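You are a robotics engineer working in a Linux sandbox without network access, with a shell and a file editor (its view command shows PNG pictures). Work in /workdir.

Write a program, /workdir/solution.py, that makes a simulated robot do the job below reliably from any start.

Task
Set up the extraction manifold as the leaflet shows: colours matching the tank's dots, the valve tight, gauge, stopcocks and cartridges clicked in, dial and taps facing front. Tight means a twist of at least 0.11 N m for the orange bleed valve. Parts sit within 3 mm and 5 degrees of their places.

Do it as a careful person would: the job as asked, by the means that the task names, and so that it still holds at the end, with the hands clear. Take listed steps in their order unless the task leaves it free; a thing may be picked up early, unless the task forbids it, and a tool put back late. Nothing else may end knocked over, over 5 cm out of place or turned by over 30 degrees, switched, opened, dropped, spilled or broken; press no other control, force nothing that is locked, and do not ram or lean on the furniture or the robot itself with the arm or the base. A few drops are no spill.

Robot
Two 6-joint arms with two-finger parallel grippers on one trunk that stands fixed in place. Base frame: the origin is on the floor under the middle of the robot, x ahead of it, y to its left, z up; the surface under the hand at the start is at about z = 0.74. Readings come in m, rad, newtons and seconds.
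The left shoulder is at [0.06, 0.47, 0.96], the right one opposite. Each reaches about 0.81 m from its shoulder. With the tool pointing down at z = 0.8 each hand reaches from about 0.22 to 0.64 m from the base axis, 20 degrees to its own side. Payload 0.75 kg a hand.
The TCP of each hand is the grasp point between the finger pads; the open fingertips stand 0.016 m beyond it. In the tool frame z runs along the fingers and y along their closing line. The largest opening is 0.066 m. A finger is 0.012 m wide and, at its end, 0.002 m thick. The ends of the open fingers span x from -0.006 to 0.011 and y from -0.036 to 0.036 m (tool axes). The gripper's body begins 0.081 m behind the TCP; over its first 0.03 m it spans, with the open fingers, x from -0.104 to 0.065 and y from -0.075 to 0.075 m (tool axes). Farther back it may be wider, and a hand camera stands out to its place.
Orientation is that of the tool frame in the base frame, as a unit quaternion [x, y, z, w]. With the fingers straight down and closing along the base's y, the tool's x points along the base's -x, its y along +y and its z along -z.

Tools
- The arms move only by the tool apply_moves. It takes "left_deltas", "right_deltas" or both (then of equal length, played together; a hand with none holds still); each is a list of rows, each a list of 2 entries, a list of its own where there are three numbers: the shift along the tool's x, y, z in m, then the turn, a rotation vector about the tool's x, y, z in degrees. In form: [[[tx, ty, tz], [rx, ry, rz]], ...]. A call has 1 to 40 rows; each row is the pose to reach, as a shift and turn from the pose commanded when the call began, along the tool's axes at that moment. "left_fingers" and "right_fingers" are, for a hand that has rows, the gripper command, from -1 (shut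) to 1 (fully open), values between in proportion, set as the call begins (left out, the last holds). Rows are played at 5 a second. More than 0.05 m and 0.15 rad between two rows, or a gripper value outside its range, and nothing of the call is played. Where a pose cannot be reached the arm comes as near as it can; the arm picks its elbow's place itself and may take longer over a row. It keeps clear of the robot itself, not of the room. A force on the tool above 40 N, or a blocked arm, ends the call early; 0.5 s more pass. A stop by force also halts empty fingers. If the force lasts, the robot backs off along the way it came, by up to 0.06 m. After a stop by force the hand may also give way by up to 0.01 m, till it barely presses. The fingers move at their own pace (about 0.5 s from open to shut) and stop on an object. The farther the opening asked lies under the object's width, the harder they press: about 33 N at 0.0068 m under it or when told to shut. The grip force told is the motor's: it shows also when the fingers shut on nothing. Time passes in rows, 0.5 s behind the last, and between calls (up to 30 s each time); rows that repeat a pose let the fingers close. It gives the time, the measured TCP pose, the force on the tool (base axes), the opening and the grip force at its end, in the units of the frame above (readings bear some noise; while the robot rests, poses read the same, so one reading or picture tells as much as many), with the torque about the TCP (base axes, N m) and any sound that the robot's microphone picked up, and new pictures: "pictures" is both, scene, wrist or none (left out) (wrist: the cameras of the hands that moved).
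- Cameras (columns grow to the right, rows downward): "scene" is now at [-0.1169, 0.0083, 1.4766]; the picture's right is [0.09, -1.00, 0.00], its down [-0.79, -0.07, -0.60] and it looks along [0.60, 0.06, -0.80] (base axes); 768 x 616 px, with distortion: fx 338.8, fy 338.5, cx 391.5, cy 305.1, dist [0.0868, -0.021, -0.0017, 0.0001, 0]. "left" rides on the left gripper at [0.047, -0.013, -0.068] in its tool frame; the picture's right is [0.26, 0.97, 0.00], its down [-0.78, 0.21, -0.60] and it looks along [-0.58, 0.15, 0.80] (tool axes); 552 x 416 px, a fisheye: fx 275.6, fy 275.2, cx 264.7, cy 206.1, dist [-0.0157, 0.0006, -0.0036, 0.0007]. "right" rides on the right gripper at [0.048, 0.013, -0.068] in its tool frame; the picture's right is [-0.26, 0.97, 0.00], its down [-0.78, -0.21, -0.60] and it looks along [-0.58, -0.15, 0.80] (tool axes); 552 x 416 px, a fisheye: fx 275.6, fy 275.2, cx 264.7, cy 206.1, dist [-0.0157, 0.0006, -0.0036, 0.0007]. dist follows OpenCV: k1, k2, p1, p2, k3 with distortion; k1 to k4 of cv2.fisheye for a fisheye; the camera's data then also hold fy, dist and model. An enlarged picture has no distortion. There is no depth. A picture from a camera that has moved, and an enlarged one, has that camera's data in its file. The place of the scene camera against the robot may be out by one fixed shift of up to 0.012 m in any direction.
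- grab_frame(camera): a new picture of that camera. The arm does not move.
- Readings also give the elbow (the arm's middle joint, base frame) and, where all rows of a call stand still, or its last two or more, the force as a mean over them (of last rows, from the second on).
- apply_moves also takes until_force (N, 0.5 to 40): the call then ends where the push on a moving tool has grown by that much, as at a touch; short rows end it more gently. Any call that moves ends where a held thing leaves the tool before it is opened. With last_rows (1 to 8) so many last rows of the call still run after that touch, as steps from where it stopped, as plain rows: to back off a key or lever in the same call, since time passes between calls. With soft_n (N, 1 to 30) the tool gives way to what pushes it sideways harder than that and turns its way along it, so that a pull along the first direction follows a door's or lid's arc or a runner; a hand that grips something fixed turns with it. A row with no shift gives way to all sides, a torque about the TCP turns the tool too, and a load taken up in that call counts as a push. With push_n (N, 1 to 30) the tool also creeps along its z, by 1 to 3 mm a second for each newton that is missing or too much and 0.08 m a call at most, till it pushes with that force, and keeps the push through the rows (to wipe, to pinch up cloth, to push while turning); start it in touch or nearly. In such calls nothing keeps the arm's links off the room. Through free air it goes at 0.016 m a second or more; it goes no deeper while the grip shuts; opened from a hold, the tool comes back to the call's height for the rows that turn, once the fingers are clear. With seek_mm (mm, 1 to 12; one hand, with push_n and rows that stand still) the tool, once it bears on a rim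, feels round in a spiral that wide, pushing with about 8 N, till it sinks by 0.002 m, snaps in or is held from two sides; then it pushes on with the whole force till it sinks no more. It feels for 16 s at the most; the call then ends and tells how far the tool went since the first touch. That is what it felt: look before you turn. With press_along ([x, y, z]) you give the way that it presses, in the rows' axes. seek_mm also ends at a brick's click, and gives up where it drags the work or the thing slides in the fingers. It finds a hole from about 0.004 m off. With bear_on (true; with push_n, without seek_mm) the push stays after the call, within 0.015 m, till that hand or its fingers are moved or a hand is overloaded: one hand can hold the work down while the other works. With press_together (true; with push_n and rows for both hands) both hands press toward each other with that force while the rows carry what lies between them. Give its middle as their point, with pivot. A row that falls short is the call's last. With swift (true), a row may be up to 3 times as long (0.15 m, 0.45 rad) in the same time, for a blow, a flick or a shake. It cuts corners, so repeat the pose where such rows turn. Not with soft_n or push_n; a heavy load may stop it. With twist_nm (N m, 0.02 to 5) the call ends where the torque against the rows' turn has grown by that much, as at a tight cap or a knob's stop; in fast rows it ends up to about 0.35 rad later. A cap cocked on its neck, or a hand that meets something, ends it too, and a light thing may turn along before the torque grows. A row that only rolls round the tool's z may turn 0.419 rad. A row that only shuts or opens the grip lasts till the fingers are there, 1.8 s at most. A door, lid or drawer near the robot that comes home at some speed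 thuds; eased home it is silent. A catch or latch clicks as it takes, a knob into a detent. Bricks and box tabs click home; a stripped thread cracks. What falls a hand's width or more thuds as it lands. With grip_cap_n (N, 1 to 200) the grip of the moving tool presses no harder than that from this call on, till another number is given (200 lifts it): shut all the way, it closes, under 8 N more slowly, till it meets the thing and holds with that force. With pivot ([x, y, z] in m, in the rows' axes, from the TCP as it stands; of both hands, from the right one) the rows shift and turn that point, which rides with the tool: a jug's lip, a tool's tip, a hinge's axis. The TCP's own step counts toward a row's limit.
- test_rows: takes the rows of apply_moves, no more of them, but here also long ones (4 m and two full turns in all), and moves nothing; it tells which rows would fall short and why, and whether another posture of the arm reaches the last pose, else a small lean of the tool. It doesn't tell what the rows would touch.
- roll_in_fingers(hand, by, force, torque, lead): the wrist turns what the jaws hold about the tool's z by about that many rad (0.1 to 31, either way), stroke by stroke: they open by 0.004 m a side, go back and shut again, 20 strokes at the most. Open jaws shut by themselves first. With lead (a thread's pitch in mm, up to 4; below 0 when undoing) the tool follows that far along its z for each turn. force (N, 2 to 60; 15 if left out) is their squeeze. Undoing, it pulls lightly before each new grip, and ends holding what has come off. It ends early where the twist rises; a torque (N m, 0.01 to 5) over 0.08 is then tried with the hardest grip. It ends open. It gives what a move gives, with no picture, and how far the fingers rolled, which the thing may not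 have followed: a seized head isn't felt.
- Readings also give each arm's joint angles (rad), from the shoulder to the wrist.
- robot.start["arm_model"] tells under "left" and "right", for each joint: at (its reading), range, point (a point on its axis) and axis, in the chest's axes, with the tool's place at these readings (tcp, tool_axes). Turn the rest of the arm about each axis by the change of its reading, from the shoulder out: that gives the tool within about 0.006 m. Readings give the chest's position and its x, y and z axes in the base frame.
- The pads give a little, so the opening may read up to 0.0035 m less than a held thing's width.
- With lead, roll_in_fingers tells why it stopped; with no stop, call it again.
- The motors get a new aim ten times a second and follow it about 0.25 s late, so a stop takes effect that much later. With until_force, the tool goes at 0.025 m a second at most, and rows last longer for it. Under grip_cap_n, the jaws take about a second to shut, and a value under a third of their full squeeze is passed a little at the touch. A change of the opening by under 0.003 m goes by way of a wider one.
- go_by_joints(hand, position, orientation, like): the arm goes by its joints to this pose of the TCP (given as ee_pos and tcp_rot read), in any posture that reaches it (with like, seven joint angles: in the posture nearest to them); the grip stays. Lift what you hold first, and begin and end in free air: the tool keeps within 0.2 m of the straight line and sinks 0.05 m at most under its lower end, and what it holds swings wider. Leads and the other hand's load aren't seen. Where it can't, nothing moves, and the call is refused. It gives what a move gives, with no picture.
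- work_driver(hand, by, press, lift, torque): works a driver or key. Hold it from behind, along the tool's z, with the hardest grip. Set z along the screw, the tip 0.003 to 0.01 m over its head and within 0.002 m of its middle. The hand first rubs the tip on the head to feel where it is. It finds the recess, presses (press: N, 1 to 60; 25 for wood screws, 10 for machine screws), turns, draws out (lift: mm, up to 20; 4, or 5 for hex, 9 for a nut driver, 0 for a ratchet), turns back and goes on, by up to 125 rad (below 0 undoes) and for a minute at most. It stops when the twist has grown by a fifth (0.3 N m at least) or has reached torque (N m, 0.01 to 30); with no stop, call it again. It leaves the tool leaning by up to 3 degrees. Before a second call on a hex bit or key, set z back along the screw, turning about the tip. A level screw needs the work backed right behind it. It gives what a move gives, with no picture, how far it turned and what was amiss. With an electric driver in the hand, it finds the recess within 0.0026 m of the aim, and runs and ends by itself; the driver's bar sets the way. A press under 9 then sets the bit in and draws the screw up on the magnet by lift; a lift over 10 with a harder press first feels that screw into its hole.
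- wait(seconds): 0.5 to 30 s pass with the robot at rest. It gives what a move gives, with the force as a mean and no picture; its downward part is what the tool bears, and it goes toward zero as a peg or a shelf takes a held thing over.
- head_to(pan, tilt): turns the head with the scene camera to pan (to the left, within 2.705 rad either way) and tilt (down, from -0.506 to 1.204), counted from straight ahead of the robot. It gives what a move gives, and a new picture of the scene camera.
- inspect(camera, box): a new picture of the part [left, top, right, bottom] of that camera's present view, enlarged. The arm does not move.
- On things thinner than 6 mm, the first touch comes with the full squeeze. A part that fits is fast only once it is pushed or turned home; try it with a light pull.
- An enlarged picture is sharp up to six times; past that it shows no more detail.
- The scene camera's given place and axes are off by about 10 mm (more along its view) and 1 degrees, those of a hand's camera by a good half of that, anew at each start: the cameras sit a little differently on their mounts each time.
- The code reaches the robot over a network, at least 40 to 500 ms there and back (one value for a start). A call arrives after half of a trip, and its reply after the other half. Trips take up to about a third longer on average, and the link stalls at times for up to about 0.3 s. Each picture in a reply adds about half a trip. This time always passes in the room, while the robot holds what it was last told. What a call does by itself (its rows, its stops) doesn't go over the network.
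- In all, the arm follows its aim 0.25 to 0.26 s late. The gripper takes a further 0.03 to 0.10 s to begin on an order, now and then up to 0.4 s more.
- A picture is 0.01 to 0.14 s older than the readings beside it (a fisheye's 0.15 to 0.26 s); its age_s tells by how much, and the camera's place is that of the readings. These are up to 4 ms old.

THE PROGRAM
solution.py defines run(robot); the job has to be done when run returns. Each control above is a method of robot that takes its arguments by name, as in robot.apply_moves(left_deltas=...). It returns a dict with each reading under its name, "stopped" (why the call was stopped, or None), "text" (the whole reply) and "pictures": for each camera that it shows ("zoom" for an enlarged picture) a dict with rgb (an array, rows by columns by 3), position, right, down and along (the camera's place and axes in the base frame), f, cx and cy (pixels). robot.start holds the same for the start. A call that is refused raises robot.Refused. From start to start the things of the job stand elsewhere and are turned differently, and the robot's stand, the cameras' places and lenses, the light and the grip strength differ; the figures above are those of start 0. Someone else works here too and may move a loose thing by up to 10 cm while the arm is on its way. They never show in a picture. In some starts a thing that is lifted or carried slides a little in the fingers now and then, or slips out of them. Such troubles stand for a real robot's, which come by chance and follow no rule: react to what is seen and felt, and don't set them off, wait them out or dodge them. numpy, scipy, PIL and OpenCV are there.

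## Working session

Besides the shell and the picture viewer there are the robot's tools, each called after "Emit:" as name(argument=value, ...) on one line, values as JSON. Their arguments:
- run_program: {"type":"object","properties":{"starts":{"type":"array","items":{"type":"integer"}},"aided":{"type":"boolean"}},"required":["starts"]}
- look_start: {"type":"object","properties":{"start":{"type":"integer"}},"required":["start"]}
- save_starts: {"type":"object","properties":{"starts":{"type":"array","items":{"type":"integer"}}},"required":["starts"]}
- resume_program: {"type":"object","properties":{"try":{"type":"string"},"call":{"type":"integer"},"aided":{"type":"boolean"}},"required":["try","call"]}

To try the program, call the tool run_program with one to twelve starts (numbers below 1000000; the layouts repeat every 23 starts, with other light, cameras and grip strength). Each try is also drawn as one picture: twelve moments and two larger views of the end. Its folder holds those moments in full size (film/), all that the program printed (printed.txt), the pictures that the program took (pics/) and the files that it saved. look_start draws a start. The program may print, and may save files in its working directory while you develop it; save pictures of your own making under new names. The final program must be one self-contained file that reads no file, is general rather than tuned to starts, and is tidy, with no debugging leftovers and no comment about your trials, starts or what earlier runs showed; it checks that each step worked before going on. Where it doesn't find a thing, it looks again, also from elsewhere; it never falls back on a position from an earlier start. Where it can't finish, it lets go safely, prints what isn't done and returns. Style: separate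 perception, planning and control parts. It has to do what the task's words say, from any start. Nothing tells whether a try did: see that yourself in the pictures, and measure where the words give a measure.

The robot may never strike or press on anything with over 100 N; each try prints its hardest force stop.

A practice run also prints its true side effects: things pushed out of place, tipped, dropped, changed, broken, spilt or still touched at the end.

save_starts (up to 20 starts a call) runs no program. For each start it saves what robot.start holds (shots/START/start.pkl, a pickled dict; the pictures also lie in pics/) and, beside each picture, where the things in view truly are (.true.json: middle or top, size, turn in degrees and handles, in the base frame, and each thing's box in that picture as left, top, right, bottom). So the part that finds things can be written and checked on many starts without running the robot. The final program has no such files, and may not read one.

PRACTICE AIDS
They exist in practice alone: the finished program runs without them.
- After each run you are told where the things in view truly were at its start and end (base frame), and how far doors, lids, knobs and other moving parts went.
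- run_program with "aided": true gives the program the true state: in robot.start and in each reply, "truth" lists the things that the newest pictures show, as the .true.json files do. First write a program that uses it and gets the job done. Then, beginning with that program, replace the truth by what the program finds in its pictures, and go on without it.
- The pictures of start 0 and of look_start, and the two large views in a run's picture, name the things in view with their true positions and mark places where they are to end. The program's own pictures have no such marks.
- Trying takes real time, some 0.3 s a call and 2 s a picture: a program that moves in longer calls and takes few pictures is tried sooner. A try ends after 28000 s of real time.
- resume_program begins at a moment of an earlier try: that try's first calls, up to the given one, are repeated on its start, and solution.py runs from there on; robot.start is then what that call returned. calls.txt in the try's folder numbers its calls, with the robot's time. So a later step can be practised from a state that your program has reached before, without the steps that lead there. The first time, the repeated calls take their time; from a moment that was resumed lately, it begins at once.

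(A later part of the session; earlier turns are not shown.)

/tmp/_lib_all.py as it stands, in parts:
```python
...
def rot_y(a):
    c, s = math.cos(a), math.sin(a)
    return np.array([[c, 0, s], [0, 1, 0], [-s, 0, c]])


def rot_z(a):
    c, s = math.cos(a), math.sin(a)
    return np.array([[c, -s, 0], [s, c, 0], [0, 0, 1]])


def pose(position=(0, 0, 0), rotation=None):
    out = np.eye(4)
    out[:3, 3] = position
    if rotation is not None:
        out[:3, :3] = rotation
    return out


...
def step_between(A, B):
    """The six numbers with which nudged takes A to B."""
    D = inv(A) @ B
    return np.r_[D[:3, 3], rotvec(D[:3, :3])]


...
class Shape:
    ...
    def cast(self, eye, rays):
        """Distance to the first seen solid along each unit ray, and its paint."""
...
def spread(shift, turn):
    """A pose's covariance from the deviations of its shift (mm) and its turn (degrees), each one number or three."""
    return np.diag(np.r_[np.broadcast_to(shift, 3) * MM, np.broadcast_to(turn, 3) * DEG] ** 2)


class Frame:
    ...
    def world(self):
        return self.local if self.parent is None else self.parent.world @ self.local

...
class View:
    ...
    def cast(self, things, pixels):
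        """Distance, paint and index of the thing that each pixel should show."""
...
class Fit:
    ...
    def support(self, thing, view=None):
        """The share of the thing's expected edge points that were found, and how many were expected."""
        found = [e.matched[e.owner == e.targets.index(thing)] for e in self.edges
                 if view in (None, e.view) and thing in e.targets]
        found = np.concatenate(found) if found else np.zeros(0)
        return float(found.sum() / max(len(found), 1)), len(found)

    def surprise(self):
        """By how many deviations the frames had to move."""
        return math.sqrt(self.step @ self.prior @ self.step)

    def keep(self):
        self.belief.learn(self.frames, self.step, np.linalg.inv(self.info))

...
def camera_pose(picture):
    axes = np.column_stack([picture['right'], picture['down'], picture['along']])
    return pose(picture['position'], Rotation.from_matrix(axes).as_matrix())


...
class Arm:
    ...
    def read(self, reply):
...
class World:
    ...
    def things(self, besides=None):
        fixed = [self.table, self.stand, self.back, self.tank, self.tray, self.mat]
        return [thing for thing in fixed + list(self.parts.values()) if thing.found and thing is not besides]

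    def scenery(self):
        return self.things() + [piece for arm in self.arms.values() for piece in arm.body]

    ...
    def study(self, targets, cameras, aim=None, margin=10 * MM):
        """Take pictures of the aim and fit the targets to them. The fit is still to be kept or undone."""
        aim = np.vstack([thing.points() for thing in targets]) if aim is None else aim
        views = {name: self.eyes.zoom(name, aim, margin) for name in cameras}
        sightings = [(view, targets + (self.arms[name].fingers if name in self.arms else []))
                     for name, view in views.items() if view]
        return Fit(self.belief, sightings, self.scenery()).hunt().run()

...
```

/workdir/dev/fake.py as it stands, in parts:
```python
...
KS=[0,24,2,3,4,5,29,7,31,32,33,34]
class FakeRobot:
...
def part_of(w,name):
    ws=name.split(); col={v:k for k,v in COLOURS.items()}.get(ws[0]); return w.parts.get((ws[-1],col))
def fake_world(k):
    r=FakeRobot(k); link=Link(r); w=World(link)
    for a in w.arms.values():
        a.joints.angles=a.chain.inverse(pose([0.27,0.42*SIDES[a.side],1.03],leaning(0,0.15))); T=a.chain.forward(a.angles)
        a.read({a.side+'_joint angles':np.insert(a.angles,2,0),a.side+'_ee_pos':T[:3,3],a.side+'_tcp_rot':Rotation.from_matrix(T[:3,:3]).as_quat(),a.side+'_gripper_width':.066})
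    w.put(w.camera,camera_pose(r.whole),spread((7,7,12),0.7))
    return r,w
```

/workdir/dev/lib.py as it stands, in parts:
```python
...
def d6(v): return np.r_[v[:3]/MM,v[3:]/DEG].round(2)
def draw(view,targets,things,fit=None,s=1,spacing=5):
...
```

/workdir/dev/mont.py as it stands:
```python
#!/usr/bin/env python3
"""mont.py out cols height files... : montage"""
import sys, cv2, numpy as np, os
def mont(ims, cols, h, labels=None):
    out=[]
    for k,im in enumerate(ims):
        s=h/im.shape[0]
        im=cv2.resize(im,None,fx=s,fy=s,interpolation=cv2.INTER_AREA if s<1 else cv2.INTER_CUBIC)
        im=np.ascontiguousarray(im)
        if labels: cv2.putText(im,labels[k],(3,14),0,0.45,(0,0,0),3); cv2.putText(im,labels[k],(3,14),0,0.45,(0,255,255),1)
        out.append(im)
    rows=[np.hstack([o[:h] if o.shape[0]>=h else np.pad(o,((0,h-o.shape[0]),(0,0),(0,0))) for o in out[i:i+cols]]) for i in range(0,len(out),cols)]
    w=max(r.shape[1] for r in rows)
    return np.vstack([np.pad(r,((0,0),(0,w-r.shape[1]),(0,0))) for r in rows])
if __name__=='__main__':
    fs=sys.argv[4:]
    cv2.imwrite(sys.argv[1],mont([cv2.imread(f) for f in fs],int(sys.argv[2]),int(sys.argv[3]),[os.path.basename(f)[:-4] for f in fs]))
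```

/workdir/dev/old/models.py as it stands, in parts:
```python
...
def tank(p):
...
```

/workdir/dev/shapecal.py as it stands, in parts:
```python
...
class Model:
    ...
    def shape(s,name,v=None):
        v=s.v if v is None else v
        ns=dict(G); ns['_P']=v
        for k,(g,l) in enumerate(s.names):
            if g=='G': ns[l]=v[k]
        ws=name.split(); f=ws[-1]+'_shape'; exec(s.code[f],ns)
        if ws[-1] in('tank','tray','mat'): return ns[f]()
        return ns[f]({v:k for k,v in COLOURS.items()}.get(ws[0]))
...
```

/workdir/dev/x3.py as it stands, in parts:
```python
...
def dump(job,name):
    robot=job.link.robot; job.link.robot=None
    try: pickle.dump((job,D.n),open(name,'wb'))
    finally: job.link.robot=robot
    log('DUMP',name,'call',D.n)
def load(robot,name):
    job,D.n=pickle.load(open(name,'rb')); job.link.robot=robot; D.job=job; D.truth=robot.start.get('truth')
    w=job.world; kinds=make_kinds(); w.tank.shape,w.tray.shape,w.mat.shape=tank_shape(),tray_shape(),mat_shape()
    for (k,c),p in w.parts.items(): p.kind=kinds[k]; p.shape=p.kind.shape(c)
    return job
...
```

View /tmp/m.png

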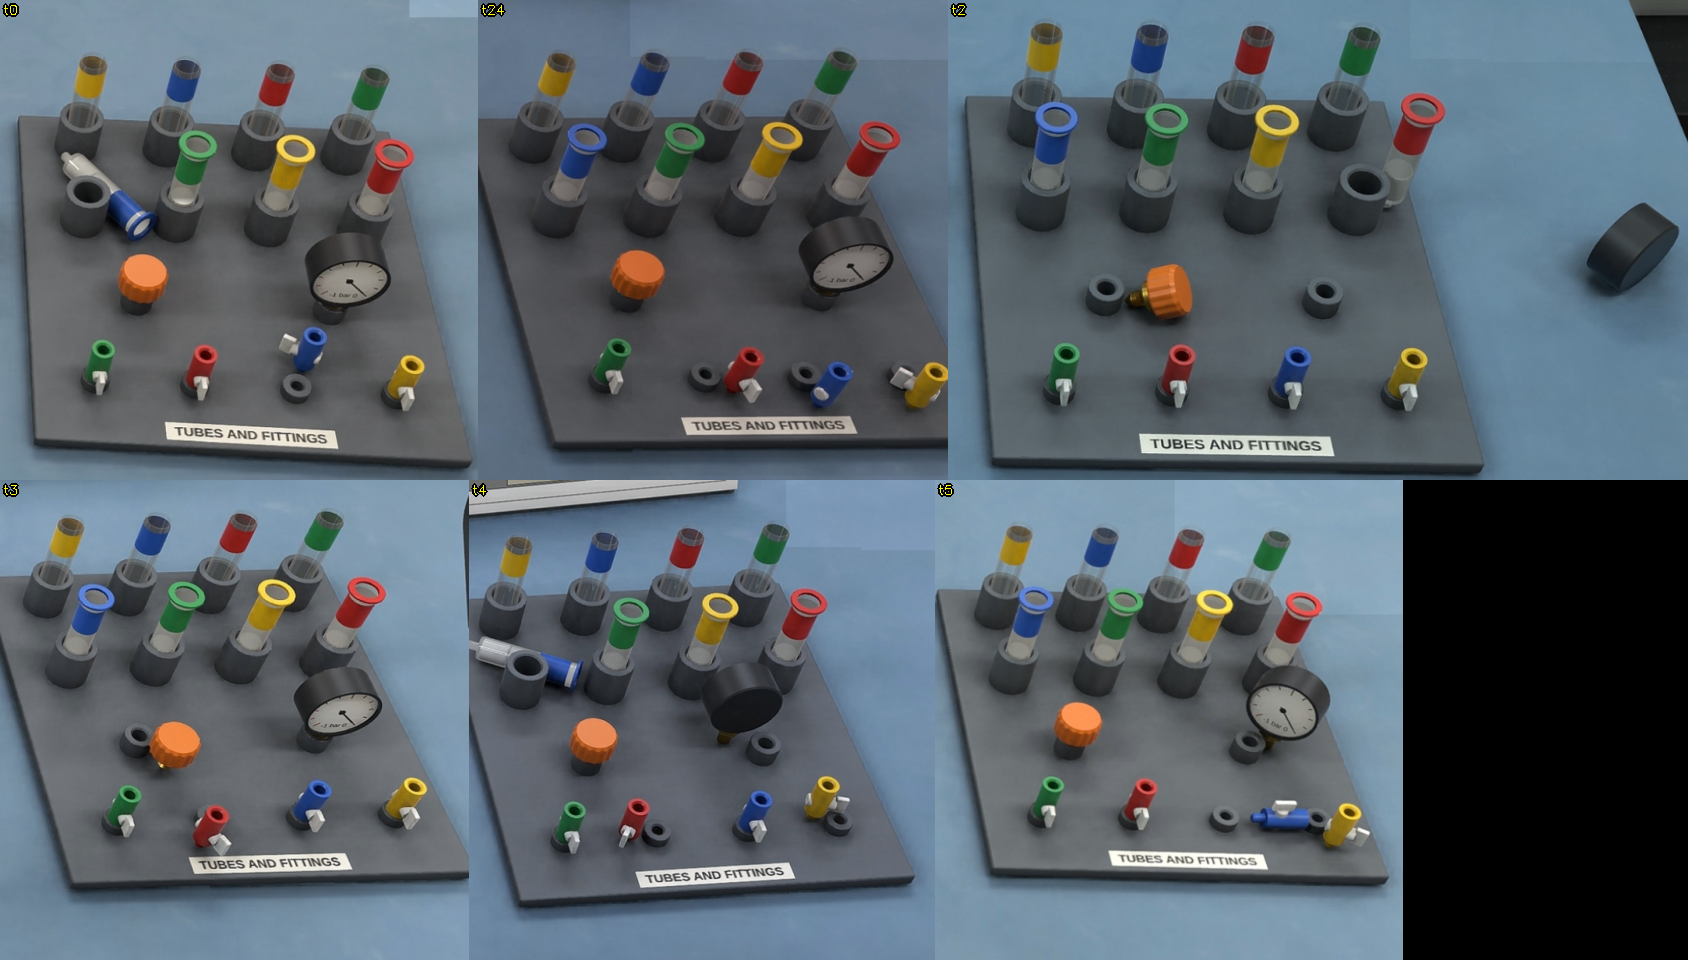

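View /tmp/m2.png

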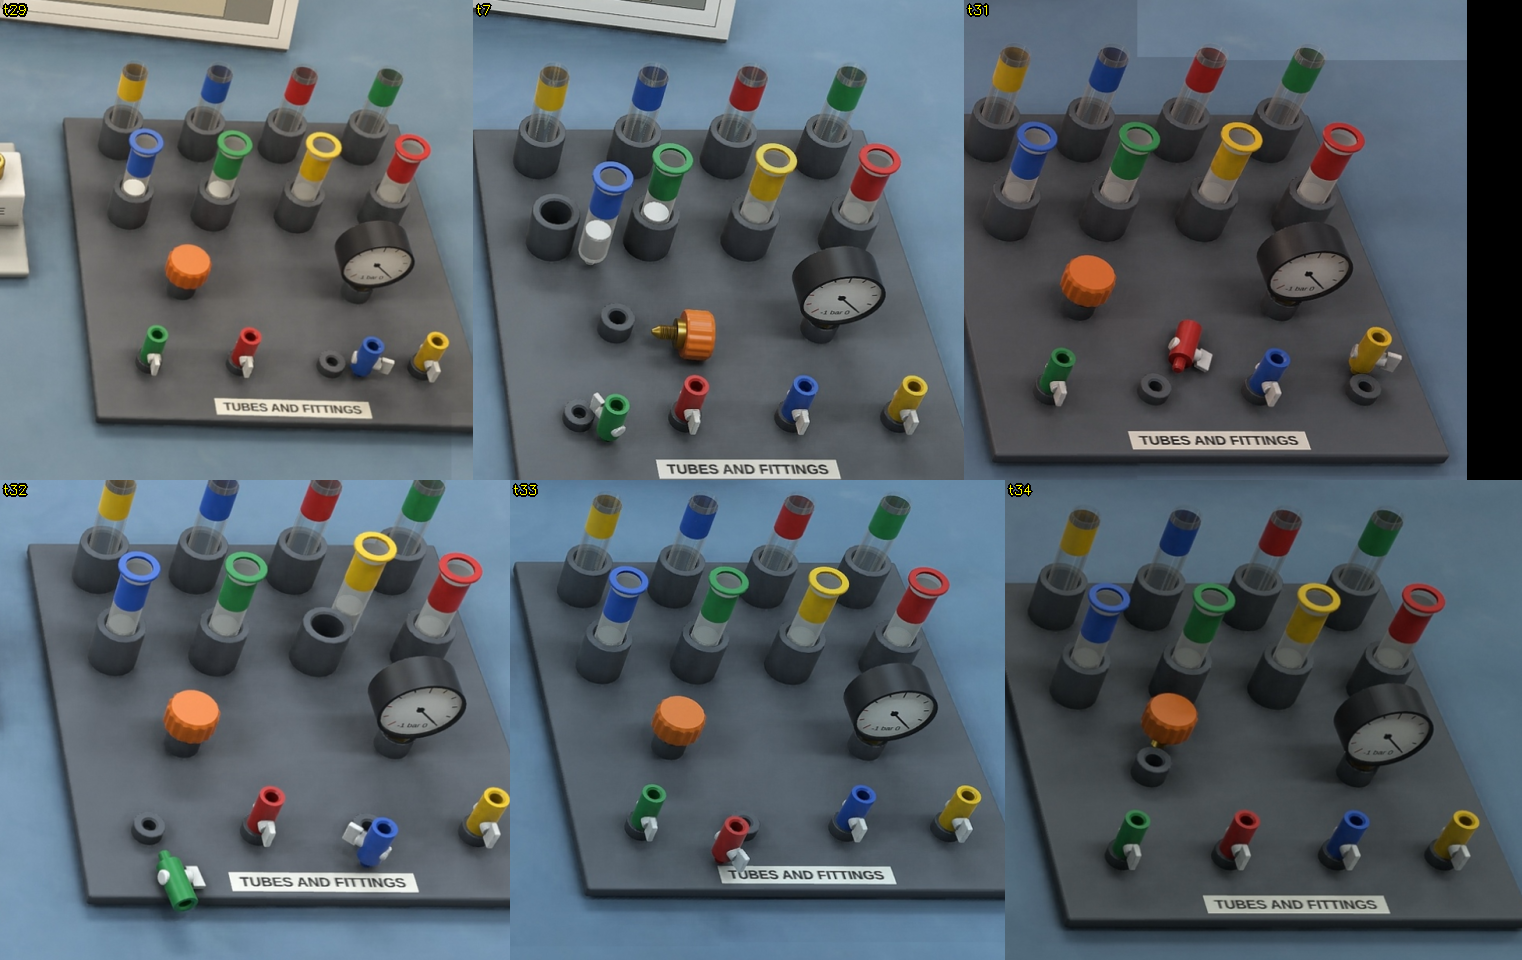

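```bash
cd /workdir; cat > /tmp/a.py <<'E'
exec(open('/workdir/dev/fake.py').read())
def truth_pose(t,part):
    R=rot_z((t['yaw']+90)*DEG)@rot_y(-t['tilt']*DEG*(t['tilt']>20)); return pose(np.array(t['centre'])-R@part.shape.middle,R)
out={}
for k in KS:
    r,w=fake_world(k)
    for t in r.truth.values():
        p=part_of(w,t['name']); w.put(p,truth_pose(t,p),spread((1.5,1.5,.5),(1,1,1.5)) if t['tilt']==0 else spread(3,(5,5,25) if t['tilt']>20 else 6))
    tubes=[w.parts['tube',c] for c in COLOURS]; R=tubes[0].world[:3,:3]; o=np.mean([t.world[:3,3] for t in tubes],0)-R@[TUBE_ROW*MM,0,0]; o[2]=0.75
    w.put(w.tray,pose(o,R),spread((2,2,.2),(.1,.1,1))); w.put(w.tank,pose([o[0]+0.0415,o[1]+0.33,TABLE_TOP]),spread((3,3,.2),(.1,.1,1))); w.back.found=True
    small=[p for p in w.parts.values() if not p.kind.bulky and p.world[2,2]>0.9]
    S={}; line=''
    for tg in ([w.tray]+small,[w.tank],[w.parts['rack',None]],[w.parts['lid',None]]):
        f=w.study(tg,['scene']); f.keep(); v=f.sightings[0][0]; line+=' %.2f/%.1f'%(f.support(tg[0])[0],f.surprise())
        g=np.mgrid[0:v.size[1]:2,0:v.size[0]:2][::-1].transpose(1,2,0); th=w.scenery(); d,p,ow=v.cast(th,g.reshape(-1,2)); p=p.reshape(g.shape[:2]); ow=ow.reshape(p.shape); im=v.image[::2,::2]
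        for i,t in enumerate(th):
            if t in tg or (t is w.table and tg[0] is w.tray):
                for q in np.unique(p[ow==i]):
                    m=cv2.erode(((p==q)&(ow==i)).astype(np.uint8),np.ones((3,3),np.uint8))>0
                    nm=t.name.split()[-1]
                    if m.sum()>3: S.setdefault((q,nm),[]).append(im[m])
    out[k]={a:np.vstack(b) for a,b in S.items()}; print(k,line,(w.tank.world[:3,3]).round(3),d6(step_between(camera_pose(r.whole),w.camera.world)))
    out[k]['poses']={t.name:t.world for t in w.things()}; out[k]['cam']=w.camera.world
pickle.dump(out,open('/tmp/stats.pkl','wb'))
E
python /tmp/a.py
cat > /tmp/b.py <<'E'
exec(open('/workdir/dev/fake.py').read())
out=pickle.load(open('/tmp/stats.pkl','rb')); N='UNKNOWN RED YELLOW GREEN BLUE ORANGE BRASS WHITE BLACK GREY MINT TABLE HOLE GLASS ROBOT'.split()
keys=sorted({a for o in out.values() for a in o if isinstance(a,tuple) and a[0] not in (0,12)})
for k in KS: print(k,np.median(out[k][TABLE,'table'],0).round(2),np.median(out[k][WHITE,'lid'],0).round(2),np.median(out[k][WHITE,'rack'],0).round(2),np.median(out[k][GREY,'tray'],0).round(2))
for wb in (0,1):
  print('wb',wb)
  for a in keys:
    H=[]
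    for k in KS:
        if a in out[k]:
            x=out[k][a]
            if wb: x=x*(np.array([.36,.48,.6])/np.median(out[k][TABLE,'table'],0))
            h=cv2.cvtColor(x[None].astype(np.float32),cv2.COLOR_RGB2HSV)[0]
            if a[0]==RED: h[:,0]=(h[:,0]+180)%360-180
            H.append(np.percentile(h,[15,50,85],axis=0))
    H=np.array(H); print('%-7s %-9s'%(N[a[0]],a[1]),' | '.join(('%.0f %.0f-%.0f %.0f' if c==0 else '%.2f %.2f-%.2f %.2f')%(H[:,0,c].min(),H[:,1,c].min(),H[:,1,c].max(),H[:,2,c].max()) for c in range(3)))
E
python /tmp/b.py
```

```text
0  0.86/2.1 0.90/6.8 0.94/2.8 0.89/0.6 [0.486 0.06  0.74 ] [ 1.96 -1.45 -1.72  0.17 -0.3   0.21]
24  0.70/2.7 0.87/1.3 0.69/0.3 0.72/1.5 [ 0.536 -0.09   0.74 ] [ 2.79 -0.68 22.61  0.24 -0.02  0.4 ]
2  0.83/4.8 0.93/8.3 0.94/2.1 0.97/0.5 [0.535 0.111 0.741] [-1.63 14.45 -2.39  0.45 -0.37 -0.75]
3  0.84/4.1 0.89/2.1 0.69/0.3 0.96/0.6 [ 0.485 -0.09   0.74 ] [13.61  8.15 26.98  0.2   0.23  1.47]
4  0.82/5.9 0.40/6.4 0.79/2.2 0.94/2.3 [0.536 0.001 0.74 ] [ 12.11  12.24 -25.35  -0.21   0.11  -0.42]
5  0.80/3.0 0.25/3.9 0.67/1.1 0.98/1.0 [ 0.598 -0.04   0.74 ] [  1.15  13.39 -14.25  -0.11  -0.38  -0.62]
29  0.83/4.1 0.82/5.1 0.73/3.1 0.91/1.1 [0.485 0.06  0.74 ] [-6.04  0.47 23.98 -0.36 -0.57 -0.23]
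7  0.89/2.2 0.88/0.9 0.96/0.2 0.93/0.5 [0.485 0.06  0.74 ] [ 5.83 -0.81  5.17  0.79 -0.42 -0.1 ]
31  0.75/2.5 0.83/5.2 0.82/0.8 0.54/1.0 [ 0.535 -0.041  0.74 ] [ 5.67 -8.1  -2.04 -0.33  0.56  0.31]
32  0.81/4.0 0.97/9.6 0.73/1.7 0.94/2.4 [0.535 0.011 0.741] [-12.77   2.57  -2.53  -0.55  -0.44  -0.36]
33  0.81/5.5 0.99/11.5 1.00/1.9 0.95/1.2 [ 0.535 -0.038  0.741] [-20.21  17.49 -16.2    0.22   0.23  -0.27]
34  0.74/5.0 0.79/12.8 0.88/2.3 0.61/1.3 [ 0.585 -0.088  0.741] [-8.29 -2.7  -6.48 -0.8   0.47 -0.34]
0 [0.48 0.57 0.63] [0.91 0.89 0.79] [0.9  0.89 0.84] [0.36 0.37 0.37]
24 [0.37 0.44 0.52] [0.94 0.89 0.82] [0.84 0.81 0.79] [0.28 0.28 0.3 ]
2 [0.4  0.53 0.61] [0.86 0.89 0.83] [0.79 0.84 0.83] [0.33 0.36 0.38]
3 [0.49 0.59 0.68] [0.9  0.88 0.82] [0.89 0.88 0.86] [0.37 0.38 0.4 ]
4 [0.44 0.54 0.65] [0.93 0.92 0.89] [0.89 0.9  0.91] [0.34 0.36 0.4 ]
5 [0.5  0.62 0.69] [1.   1.   0.94] [0.97 0.97 0.94] [0.38 0.4  0.41]
29 [0.49 0.56 0.61] [0.9  0.85 0.75] [0.91 0.88 0.82] [0.38 0.37 0.36]
7 [0.46 0.57 0.65] [0.76 0.76 0.7 ] [0.74 0.75 0.73] [0.34 0.36 0.38]
31 [0.36 0.42 0.49] [0.96 0.89 0.81] [0.86 0.82 0.79] [0.27 0.27 0.28]
32 [0.47 0.59 0.69] [0.87 0.88 0.84] [0.82 0.85 0.85] [0.37 0.4  0.43]
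33 [0.38 0.51 0.62] [0.84 0.9  0.87] [0.77 0.84 0.86] [0.3  0.35 0.38]
34 [0.33 0.42 0.48] [0.78 0.79 0.75] [0.67 0.69 0.67] [0.25 0.28 0.29]
wb 0
RED     cartridge -2 0-3 4 | 0.62 0.74-0.81 0.84 | 0.27 0.29-0.55 0.90
RED     lid       -1 1-8 10 | 0.28 0.33-0.78 0.80 | 0.49 0.58-0.92 0.96
RED     stopcock  -3 -1-3 4 | 0.61 0.70-0.79 0.81 | 0.22 0.26-0.49 0.55
RED     tank      -171 -3-120 180 | 0.08 0.10-0.78 0.79 | 0.31 0.31-0.60 0.77
RED     tube      -2 0-2 3 | 0.72 0.76-0.82 0.84 | 0.29 0.31-0.56 0.60
YELLOW  cartridge 42 43-50 53 | 0.53 0.87-0.93 0.95 | 0.34 0.36-0.67 0.98
YELLOW  lid       35 37-50 52 | 0.21 0.26-0.89 0.91 | 0.59 0.66-0.93 0.99
YELLOW  stopcock  42 43-50 52 | 0.75 0.82-0.90 0.93 | 0.27 0.30-0.55 0.62
YELLOW  tank      43 43-189 195 | 0.08 0.11-0.90 0.91 | 0.39 0.40-0.65 0.77
YELLOW  tube      42 43-50 52 | 0.77 0.84-0.90 0.94 | 0.38 0.40-0.67 0.74
GREEN   cartridge 126 128-142 143 | 0.45 0.62-0.70 0.73 | 0.20 0.22-0.39 0.70
GREEN   lid       89 95-140 141 | 0.05 0.07-0.62 0.68 | 0.36 0.42-0.77 0.79
GREEN   stopcock  128 131-144 146 | 0.50 0.60-0.71 0.76 | 0.18 0.20-0.35 0.42
GREEN   tank      132 134-180 186 | 0.07 0.10-0.75 0.76 | 0.24 0.24-0.63 0.78
GREEN   tube      131 133-143 146 | 0.63 0.66-0.73 0.75 | 0.21 0.22-0.39 0.41
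BLUE    cartridge 219 220-223 224 | 0.50 0.70-0.80 0.83 | 0.30 0.33-0.55 0.90
BLUE    lid       216 221-240 246 | 0.08 0.10-0.73 0.75 | 0.47 0.55-0.82 0.84
BLUE    stopcock  220 221-223 225 | 0.65 0.71-0.80 0.83 | 0.22 0.26-0.49 0.55
BLUE    tank      156 175-222 223 | 0.07 0.10-0.83 0.84 | 0.33 0.34-0.62 0.76
BLUE    tube      219 220-221 222 | 0.73 0.75-0.82 0.85 | 0.29 0.31-0.51 0.58
ORANGE  valve     20 21-24 25 | 0.61 0.62-0.78 0.89 | 0.31 0.65-0.99 1.00
BRASS   gauge     40 42-44 47 | 0.52 0.53-0.72 0.83 | 0.07 0.07-0.13 0.18
BRASS   tank      35 39-200 220 | 0.01 0.03-0.72 0.96 | 0.18 0.40-0.78 0.93
BRASS   valve     37 44-45 141 | 0.07 0.40-0.67 1.00 | 0.11 0.20-0.40 0.48
WHITE   cartridge 90 120-168 180 | 0.02 0.02-0.06 0.08 | 0.31 0.36-0.42 0.51
WHITE   gauge     12 22-180 189 | 0.01 0.02-0.14 0.16 | 0.31 0.39-0.60 0.64
WHITE   lid       29 31-154 164 | 0.02 0.05-0.17 0.18 | 0.64 0.76-1.00 1.00
WHITE   rack      0 20-200 228 | 0.00 0.02-0.11 0.12 | 0.52 0.69-0.97 1.00
WHITE   stopcock  0 20-213 240 | 0.01 0.03-0.11 0.15 | 0.31 0.36-0.63 0.84
WHITE   tank      12 25-203 214 | 0.02 0.03-0.13 0.16 | 0.29 0.45-0.68 0.93
BLACK   gauge     0 20-270 300 | 0.00 0.03-0.17 0.22 | 0.07 0.11-0.28 0.36
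BLACK   lid       0 22-180 240 | 0.00 0.06-0.20 0.26 | 0.14 0.15-0.23 0.64
BLACK   rack      0 0-214 228 | 0.00 0.04-0.16 0.21 | 0.10 0.13-0.20 0.30
GREY    tray      20 30-270 270 | 0.01 0.03-0.21 0.22 | 0.18 0.28-0.43 0.48
MINT    tank      103 109-200 208 | 0.05 0.07-0.26 0.31 | 0.62 0.69-0.96 0.97
TABLE   table     200 202-212 214 | 0.18 0.20-0.39 0.40 | 0.41 0.48-0.69 0.74
wb 1
RED     cartridge -3 -2-1 2 | 0.59 0.73-0.77 0.80 | 0.29 0.32-0.41 0.68
RED     lid       -14 -11-3 5 | 0.23 0.26-0.70 0.73 | 0.41 0.46-0.92 0.96
RED     stopcock  -3 -2-0 2 | 0.58 0.67-0.75 0.78 | 0.25 0.29-0.38 0.43
RED     tank      -168 -164-1 2 | 0.17 0.19-0.77 0.78 | 0.33 0.34-0.52 0.63
RED     tube      -3 -1-1 2 | 0.70 0.75-0.79 0.81 | 0.32 0.34-0.42 0.45
YELLOW  cartridge 48 49-52 62 | 0.47 0.85-0.91 0.94 | 0.37 0.39-0.53 0.82
YELLOW  lid       45 48-52 58 | 0.10 0.16-0.85 0.88 | 0.46 0.52-0.93 0.99
YELLOW  stopcock  48 49-51 52 | 0.72 0.80-0.88 0.92 | 0.30 0.33-0.43 0.51
YELLOW  tank      50 50-195 202 | 0.17 0.20-0.89 0.90 | 0.38 0.41-0.54 0.61
YELLOW  tube      48 50-52 54 | 0.73 0.82-0.86 0.93 | 0.42 0.44-0.53 0.59
GREEN   cartridge 138 141-146 150 | 0.50 0.67-0.70 0.73 | 0.23 0.25-0.34 0.58
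GREEN   lid       131 134-192 199 | 0.12 0.13-0.65 0.68 | 0.30 0.35-0.91 0.95
GREEN   stopcock  141 143-146 149 | 0.55 0.65-0.72 0.77 | 0.21 0.24-0.31 0.38
GREEN   tank      141 142-194 201 | 0.17 0.19-0.76 0.77 | 0.26 0.26-0.53 0.63
GREEN   tube      140 141-145 148 | 0.67 0.69-0.74 0.76 | 0.24 0.26-0.33 0.35
BLUE    cartridge 221 222-222 224 | 0.61 0.78-0.81 0.85 | 0.37 0.41-0.53 0.79
BLUE    lid       217 222-226 228 | 0.19 0.20-0.78 0.79 | 0.44 0.51-1.02 1.05
BLUE    stopcock  221 222-223 224 | 0.69 0.75-0.81 0.85 | 0.28 0.33-0.43 0.49
BLUE    tank      192 195-222 223 | 0.16 0.19-0.85 0.86 | 0.35 0.37-0.53 0.64
BLUE    tube      220 221-222 223 | 0.79 0.81-0.85 0.87 | 0.37 0.39-0.47 0.52
ORANGE  valve     22 23-26 27 | 0.56 0.57-0.75 0.87 | 0.34 0.70-0.79 0.80
BRASS   gauge     44 45-48 52 | 0.42 0.46-0.68 0.79 | 0.06 0.08-0.11 0.14
BRASS   tank      38 46-203 211 | 0.11 0.13-0.67 0.95 | 0.13 0.42-0.71 0.80
BRASS   valve     39 47-55 204 | 0.14 0.29-0.63 1.00 | 0.12 0.15-0.44 0.53
WHITE   cartridge 201 205-208 211 | 0.11 0.13-0.14 0.16 | 0.30 0.35-0.38 0.43
WHITE   gauge     189 196-206 209 | 0.07 0.09-0.14 0.15 | 0.38 0.46-0.51 0.56
WHITE   lid       114 142-205 210 | 0.04 0.05-0.11 0.15 | 0.60 0.64-1.01 1.04
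WHITE   rack      196 200-210 215 | 0.09 0.11-0.18 0.21 | 0.54 0.67-0.96 1.02
WHITE   stopcock  192 201-209 213 | 0.06 0.11-0.16 0.18 | 0.38 0.44-0.58 0.77
WHITE   tank      192 200-206 210 | 0.11 0.12-0.17 0.21 | 0.31 0.50-0.61 0.82
BLACK   gauge     202 209-216 224 | 0.05 0.12-0.23 0.28 | 0.09 0.10-0.25 0.31
BLACK   lid       30 38-207 235 | 0.01 0.04-0.14 0.19 | 0.13 0.15-0.21 0.79
BLACK   rack      197 201-212 220 | 0.06 0.12-0.21 0.25 | 0.11 0.13-0.20 0.31
GREY    tray      204 209-213 215 | 0.19 0.19-0.24 0.25 | 0.20 0.34-0.37 0.41
MINT    tank      182 184-208 210 | 0.19 0.20-0.38 0.40 | 0.55 0.60-0.90 0.92
TABLE   table     208 209-211 212 | 0.38 0.40-0.40 0.42 | 0.48 0.60-0.60 0.66
```

```bash
cd /workdir; cat > /tmp/a.py <<'E'
exec(open('/workdir/dev/fake.py').read())
def truth_pose(t,part):
    R=rot_z((t['yaw']+90)*DEG)@rot_y(-t['tilt']*DEG*(t['tilt']>20)); return pose(np.array(t['centre'])-R@part.shape.middle,R)
fs=[]
for k in (33,34,2,24,3):
    r,w=fake_world(k)
    for t in r.truth.values():
        p=part_of(w,t['name']); w.put(p,truth_pose(t,p),spread((.6,.6,.5),(1,1,1.5)) if t['tilt']==0 else spread(3,(5,5,25) if t['tilt']>20 else 6))
    tubes=[w.parts['tube',c] for c in COLOURS]; R=tubes[0].world[:3,:3]; o=np.mean([t.world[:3,3] for t in tubes],0)-R@[TUBE_ROW*MM,0,0]; o[2]=0.75
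    w.put(w.tray,pose(o,R),spread((2,2,2),(.1,.1,1))); w.put(w.tank,pose([o[0]+0.0415,o[1]+0.33,TABLE_TOP]),spread((3,3,.2),(.1,.1,1))); w.back.found=True
    small=[p for p in w.parts.values() if not p.kind.bulky and p.world[2,2]>0.9]
    for tg in ([w.tank],small,[w.parts['rack',None]],[w.parts['lid',None]],[w.tray]):
        b=tg[0].world; f=w.study(tg,['scene']); f.keep(); v=f.sightings[0][0]
        print(k,tg[0].name,'%.2f/%.1f'%(f.support(tg[0])[0],f.surprise()),'cam',d6(step_between(camera_pose(r.whole),w.camera.world)),'moved',d6(step_between(b,tg[0].world)))
        if k==33 and tg[0] in (w.tank,w.tray): fs.append('/tmp/o%d.png'%len(fs)); cv2.imwrite(fs[-1],draw(v,tg,w.scenery(),f,s=1.3))
E
python /tmp/a.py; cd /tmp; python /workdir/dev/mont.py /tmp/m.png 2 600 o0.png o1.png
```

```text
33 tank 0.99/2.4 cam [ -5.32  10.63 -13.95  -0.09  -0.47  -0.27] moved [ 2.07 -0.97  0.    0.01  0.04  0.03]
33 valve 0.93/2.3 cam [ -7.35  12.58 -14.88  -0.05  -0.41  -0.21] moved [ 0.03 -0.    0.01 -0.24  0.02  0.  ]
33 rack 1.00/0.4 cam [ -6.94  12.74 -15.03  -0.05  -0.43  -0.23] moved [ 0.    0.05 -0.03 -0.03 -0.11  0.28]
33 lid 0.95/1.2 cam [ -7.11  12.72 -14.97  -0.05  -0.42  -0.22] moved [-0.04 -2.59 -0.4  -4.5   0.5   0.33]
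33 tray 0.75/4.4 cam [ -9.8   12.19 -15.24  -0.08  -0.29  -0.22] moved [ 4.98 -3.51 -5.22  0.04 -0.   -0.04]
34 tank 0.80/2.7 cam [  3.27 -14.15   1.43  -0.97   0.02  -0.01] moved [-2.09  0.6  -0.01 -0.01 -0.07 -0.46]
34 valve 0.78/4.1 cam [ 5.22 -7.8  -4.26 -0.99 -0.16 -0.14] moved [ 0.24 -0.09 -0.18  0.63  0.18 -0.  ]
34 rack 0.89/2.0 cam [ 7.07 -5.85 -5.33 -0.96 -0.26 -0.34] moved [ 0.32  0.19  0.17 -0.15  0.03 -0.42]
34 lid 0.61/1.0 cam [ 7.12 -5.78 -5.32 -0.96 -0.26 -0.33] moved [-0.89  0.29 -1.61  2.5   4.1   0.28]
34 tray 0.55/0.7 cam [ 7.57 -6.18 -5.38 -0.98 -0.29 -0.33] moved [-0.38  0.03  0.62 -0.03 -0.03  0.23]
2 tank 0.91/1.5 cam [-1.21  7.8  -0.53  0.05 -0.38 -0.34] moved [ 1.13 -0.22  0.   -0.    0.03 -0.51]
2 red tube 0.96/2.0 cam [ 4.11  8.34 -0.23  0.1  -0.68 -0.7 ] moved [ 0.02 -0.02  0.07 -0.02  0.14 -0.  ]
2 rack 0.93/0.6 cam [ 4.58  8.3  -0.44  0.08 -0.71 -0.73] moved [ 0.02 -0.15 -0.09  0.02  0.19 -0.23]
2 lid 0.97/0.6 cam [ 4.88  8.52 -0.37  0.1  -0.73 -0.72] moved [ 0.15 -0.1  -0.17 -0.14  0.04 -0.02]
2 tray 0.82/2.4 cam [ 3.28  7.08 -0.83  0.01 -0.64 -0.72] moved [ 1.28 -0.83 -1.79  0.11 -0.1   0.11]
24 tank 0.87/1.9 cam [ 2.31 -0.88 21.57  0.15 -0.01  0.29] moved [-0.98  0.43  0.   -0.01  0.    0.08]
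24 valve 0.93/2.5 cam [ 1.42 -1.58 22.67  0.19  0.05  0.43] moved [-0.05  0.14 -0.03 -0.32 -0.04 -0.  ]
24 rack 0.69/0.5 cam [ 1.92 -1.22 22.46  0.2   0.02  0.39] moved [-0.07 -0.08  0.01  0.02 -0.12  0.3 ]
24 lid 0.73/1.5 cam [ 1.85 -1.17 22.52  0.2   0.03  0.4 ] moved [-2.29  0.28 -1.56 -0.85  7.14 -0.41]
24 tray 0.66/1.0 cam [ 2.42 -0.34 22.54  0.26 -0.    0.4 ] moved [-0.52  0.71  0.18 -0.02  0.06 -0.08]
3 tank 0.88/3.7 cam [10.86  8.95 26.69  0.23  0.27  1.31] moved [ 0.17  1.99  0.01 -0.04  0.03  0.14]
3 valve 0.74/1.9 cam [11.24  9.56 26.62  0.27  0.35  1.42] moved [-0.22  0.12 -0.13 -0.06 -0.36 -0.  ]
3 rack 0.69/0.8 cam [11.31  9.24 26.9   0.27  0.36  1.46] moved [ 0.24 -0.14 -0.03  0.03 -0.04 -0.47]
3 lid 0.96/0.8 cam [11.88  9.32 26.74  0.28  0.32  1.47] moved [-0.03 -0.16 -0.19 -0.17  0.06 -0.66]
3 tray 0.86/1.4 cam [11.97  8.74 26.79  0.24  0.32  1.47] moved [-1.57  1.09  1.29  0.03 -0.06  0.  ]
```

View /tmp/m.png

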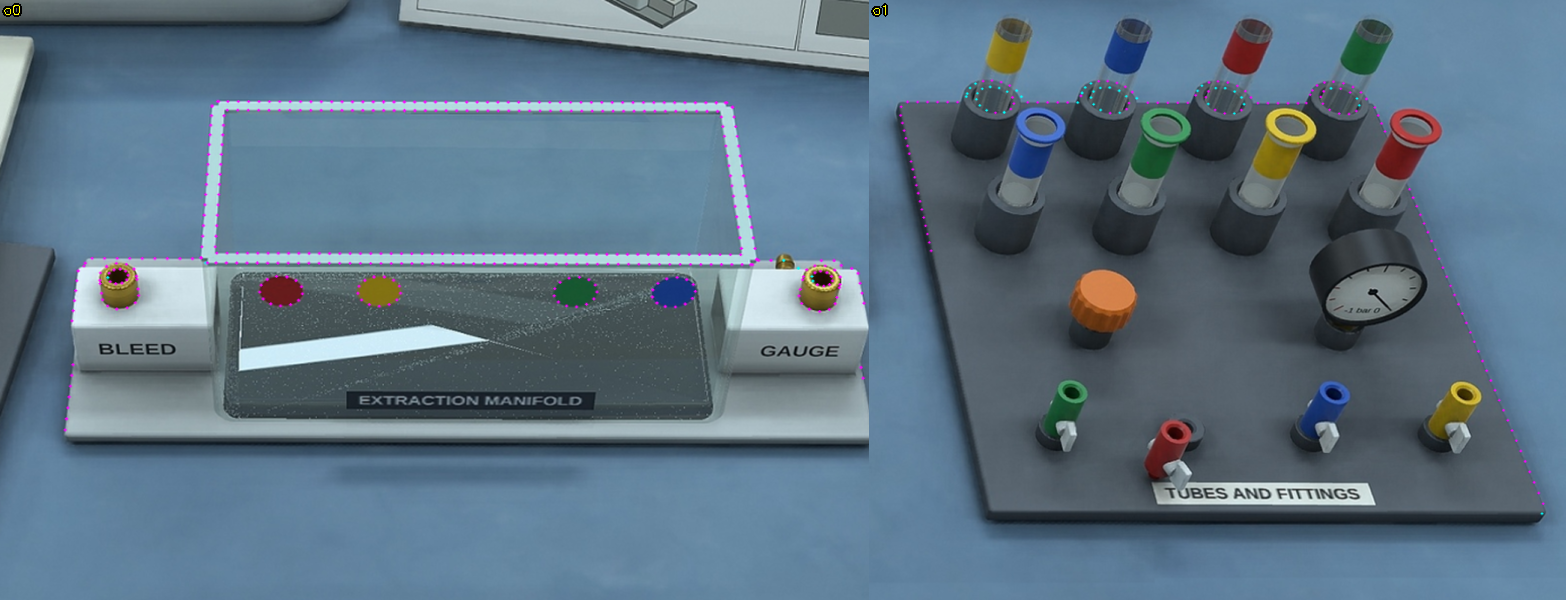

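```bash
cd /workdir; cat > /tmp/a.py <<'E'
exec(open('/workdir/dev/fake.py').read())
def tab(im):
    im=im[::3,::3].reshape(-1,3).astype(np.float32)/255; h=cv2.cvtColor(im[None],cv2.COLOR_RGB2HSV)[0]
    m=(abs(h[:,0]-207)<11)&(h[:,1]>.17)&(h[:,1]<.5)&(h[:,2]>.3); return np.median(im[m],0).round(2) if m.sum()>1500 else None, round(m.mean(),2)
for k in KS:
    r=FakeRobot(k); print(k,*[tab(p['rgb']) for p in [r.whole]+[r.start['pictures'][c] for c in ('scene','left','right')]])
for f in sorted(glob.glob('runs/020_start1/view*.pkl'))[:60:2]:
    v=pickle.load(open(f,'rb')); print(f[-7:-4],v['scene'],v['cam'][:3,3].round(2),v['targets'][0],*tab(v['image']))
E
python /tmp/a.py | sed 's/array//g; s/, dtype=float32//g; s/np.float64//g'
```

```text
0 (([0.57, 0.67, 0.74]), (0.12)) (([0.58, 0.68, 0.76]), (0.1)) (([0.61, 0.72, 0.79]), (0.34)) (([0.62, 0.75, 0.86]), (0.29))
24 (([0.48, 0.56, 0.65]), (0.1)) (([0.49, 0.58, 0.67]), (0.08)) (([0.46, 0.54, 0.62]), (0.31)) (([0.56, 0.65, 0.75]), (0.25))
2 (([0.48, 0.62, 0.71]), (0.15)) (([0.49, 0.64, 0.73]), (0.12)) (([0.56, 0.7 , 0.8 ]), (0.34)) (([0.56, 0.7 , 0.81]), (0.3))
3 (([0.54, 0.64, 0.73]), (0.1)) (([0.55, 0.66, 0.75]), (0.08)) (([0.56, 0.67, 0.77]), (0.34)) (([0.56, 0.69, 0.79]), (0.28))
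4 (([0.54, 0.65, 0.77]), (0.1)) (([0.53, 0.64, 0.76]), (0.09)) (([0.51, 0.65, 0.8 ]), (0.35)) (([0.65, 0.76, 0.85]), (0.21))
5 (([0.61, 0.73, 0.82]), (0.1)) (([0.58, 0.71, 0.8 ]), (0.08)) (([0.67, 0.81, 0.91]), (0.27)) (([0.71, 0.87, 0.99]), (0.25))
29 (([0.6 , 0.69, 0.75]), (0.08)) (([0.6 , 0.69, 0.75]), (0.07)) (None, (0.02)) (([0.67, 0.78, 0.85]), (0.22))
7 (([0.53, 0.65, 0.75]), (0.12)) (([0.53, 0.65, 0.74]), (0.12)) (([0.55, 0.69, 0.8 ]), (0.26)) (([0.63, 0.78, 0.9 ]), (0.21))
31 (([0.45, 0.54, 0.61]), (0.1)) (([0.46, 0.54, 0.62]), (0.08)) (([0.55, 0.67, 0.78]), (0.28)) (([0.53, 0.65, 0.76]), (0.25))
32 (([0.56, 0.7 , 0.82]), (0.15)) (([0.56, 0.69, 0.82]), (0.13)) (([0.61, 0.76, 0.89]), (0.34)) (([0.63, 0.76, 0.86]), (0.3))
33 (([0.31, 0.35, 0.37]), (0.33)) (([0.31, 0.35, 0.39]), (0.28)) (([0.58, 0.71, 0.81]), (0.3)) (([0.57, 0.7 , 0.81]), (0.26))
34 (([0.42, 0.51, 0.58]), (0.11)) (([0.42, 0.51, 0.58]), (0.09)) (([0.65, 0.76, 0.84]), (0.2)) (([0.56, 0.66, 0.75]), (0.27))
000 True [-0.11  0.    1.47] tray [0.53 0.64 0.72] 0.46
002 True [-0.1   0.01  1.48] rack [0.4  0.49 0.56] 0.46
006 False [0.4  0.06 1.02] tank [0.42 0.51 0.58] 0.47
008 False [0.32 0.29 1.03] rack [0.38 0.47 0.54] 0.32
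012 False [ 0.5  -0.31  1.01] tank [0.56 0.64 0.69] 0.28
014 False [ 0.45 -0.54  0.91] gauge None 0.0
016 True [-0.1   0.01  1.48] gauge [0.47 0.57 0.63] 0.38
018 True [-0.1   0.01  1.48] gauge [0.47 0.56 0.63] 0.38
020 True [-0.1   0.01  1.48] gauge [0.47 0.56 0.63] 0.43
022 False [0.29 0.09 0.91] rack [0.47 0.56 0.64] 0.22
024 True [-0.1   0.01  1.47] rack [0.44 0.54 0.61] 0.34
026 False [ 0.48 -0.13  0.99] rack [0.51 0.58 0.63] 0.2
028 False [ 0.48 -0.13  0.98] rack [0.45 0.51 0.56] 0.2
030 False [ 0.47 -0.14  0.92] rack [0.55 0.64 0.69] 0.19
032 False [ 0.51 -0.39  0.91] red tube [0.56 0.64 0.69] 0.38
034 True [-0.1   0.01  1.48] red tube [0.47 0.56 0.62] 0.41
036 True [-0.1   0.01  1.48] red tube [0.47 0.56 0.62] 0.42
038 True [-0.1   0.01  1.48] red tube [0.46 0.55 0.62] 0.49
040 False [ 0.46 -0.04  0.92] yellow tube [0.53 0.61 0.65] 0.05
042 False [ 0.46 -0.04  0.9 ] yellow tube None 0.04
044 False [ 0.45 -0.04  0.9 ] yellow tube None 0.02
046 False [ 0.51 -0.48  0.92] green tube [0.57 0.64 0.7 ] 0.42
048 True [-0.1   0.    1.48] green tube [0.46 0.56 0.62] 0.39
050 True [-0.1   0.    1.48] green tube [0.46 0.56 0.62] 0.4
052 True [-0.1   0.    1.48] green tube [0.46 0.56 0.62] 0.47
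054 False [ 0.53 -0.23  0.93] blue tube [0.46 0.54 0.57] 0.05
056 False [ 0.53 -0.23  0.92] blue tube None 0.04
058 False [ 0.53 -0.24  0.92] blue tube None 0.01
060 False [0.56 0.36 0.85] lid [0.52 0.6  0.65] 0.05
062 True [-0.1   0.    1.48] lid [0.47 0.56 0.63] 0.12
```

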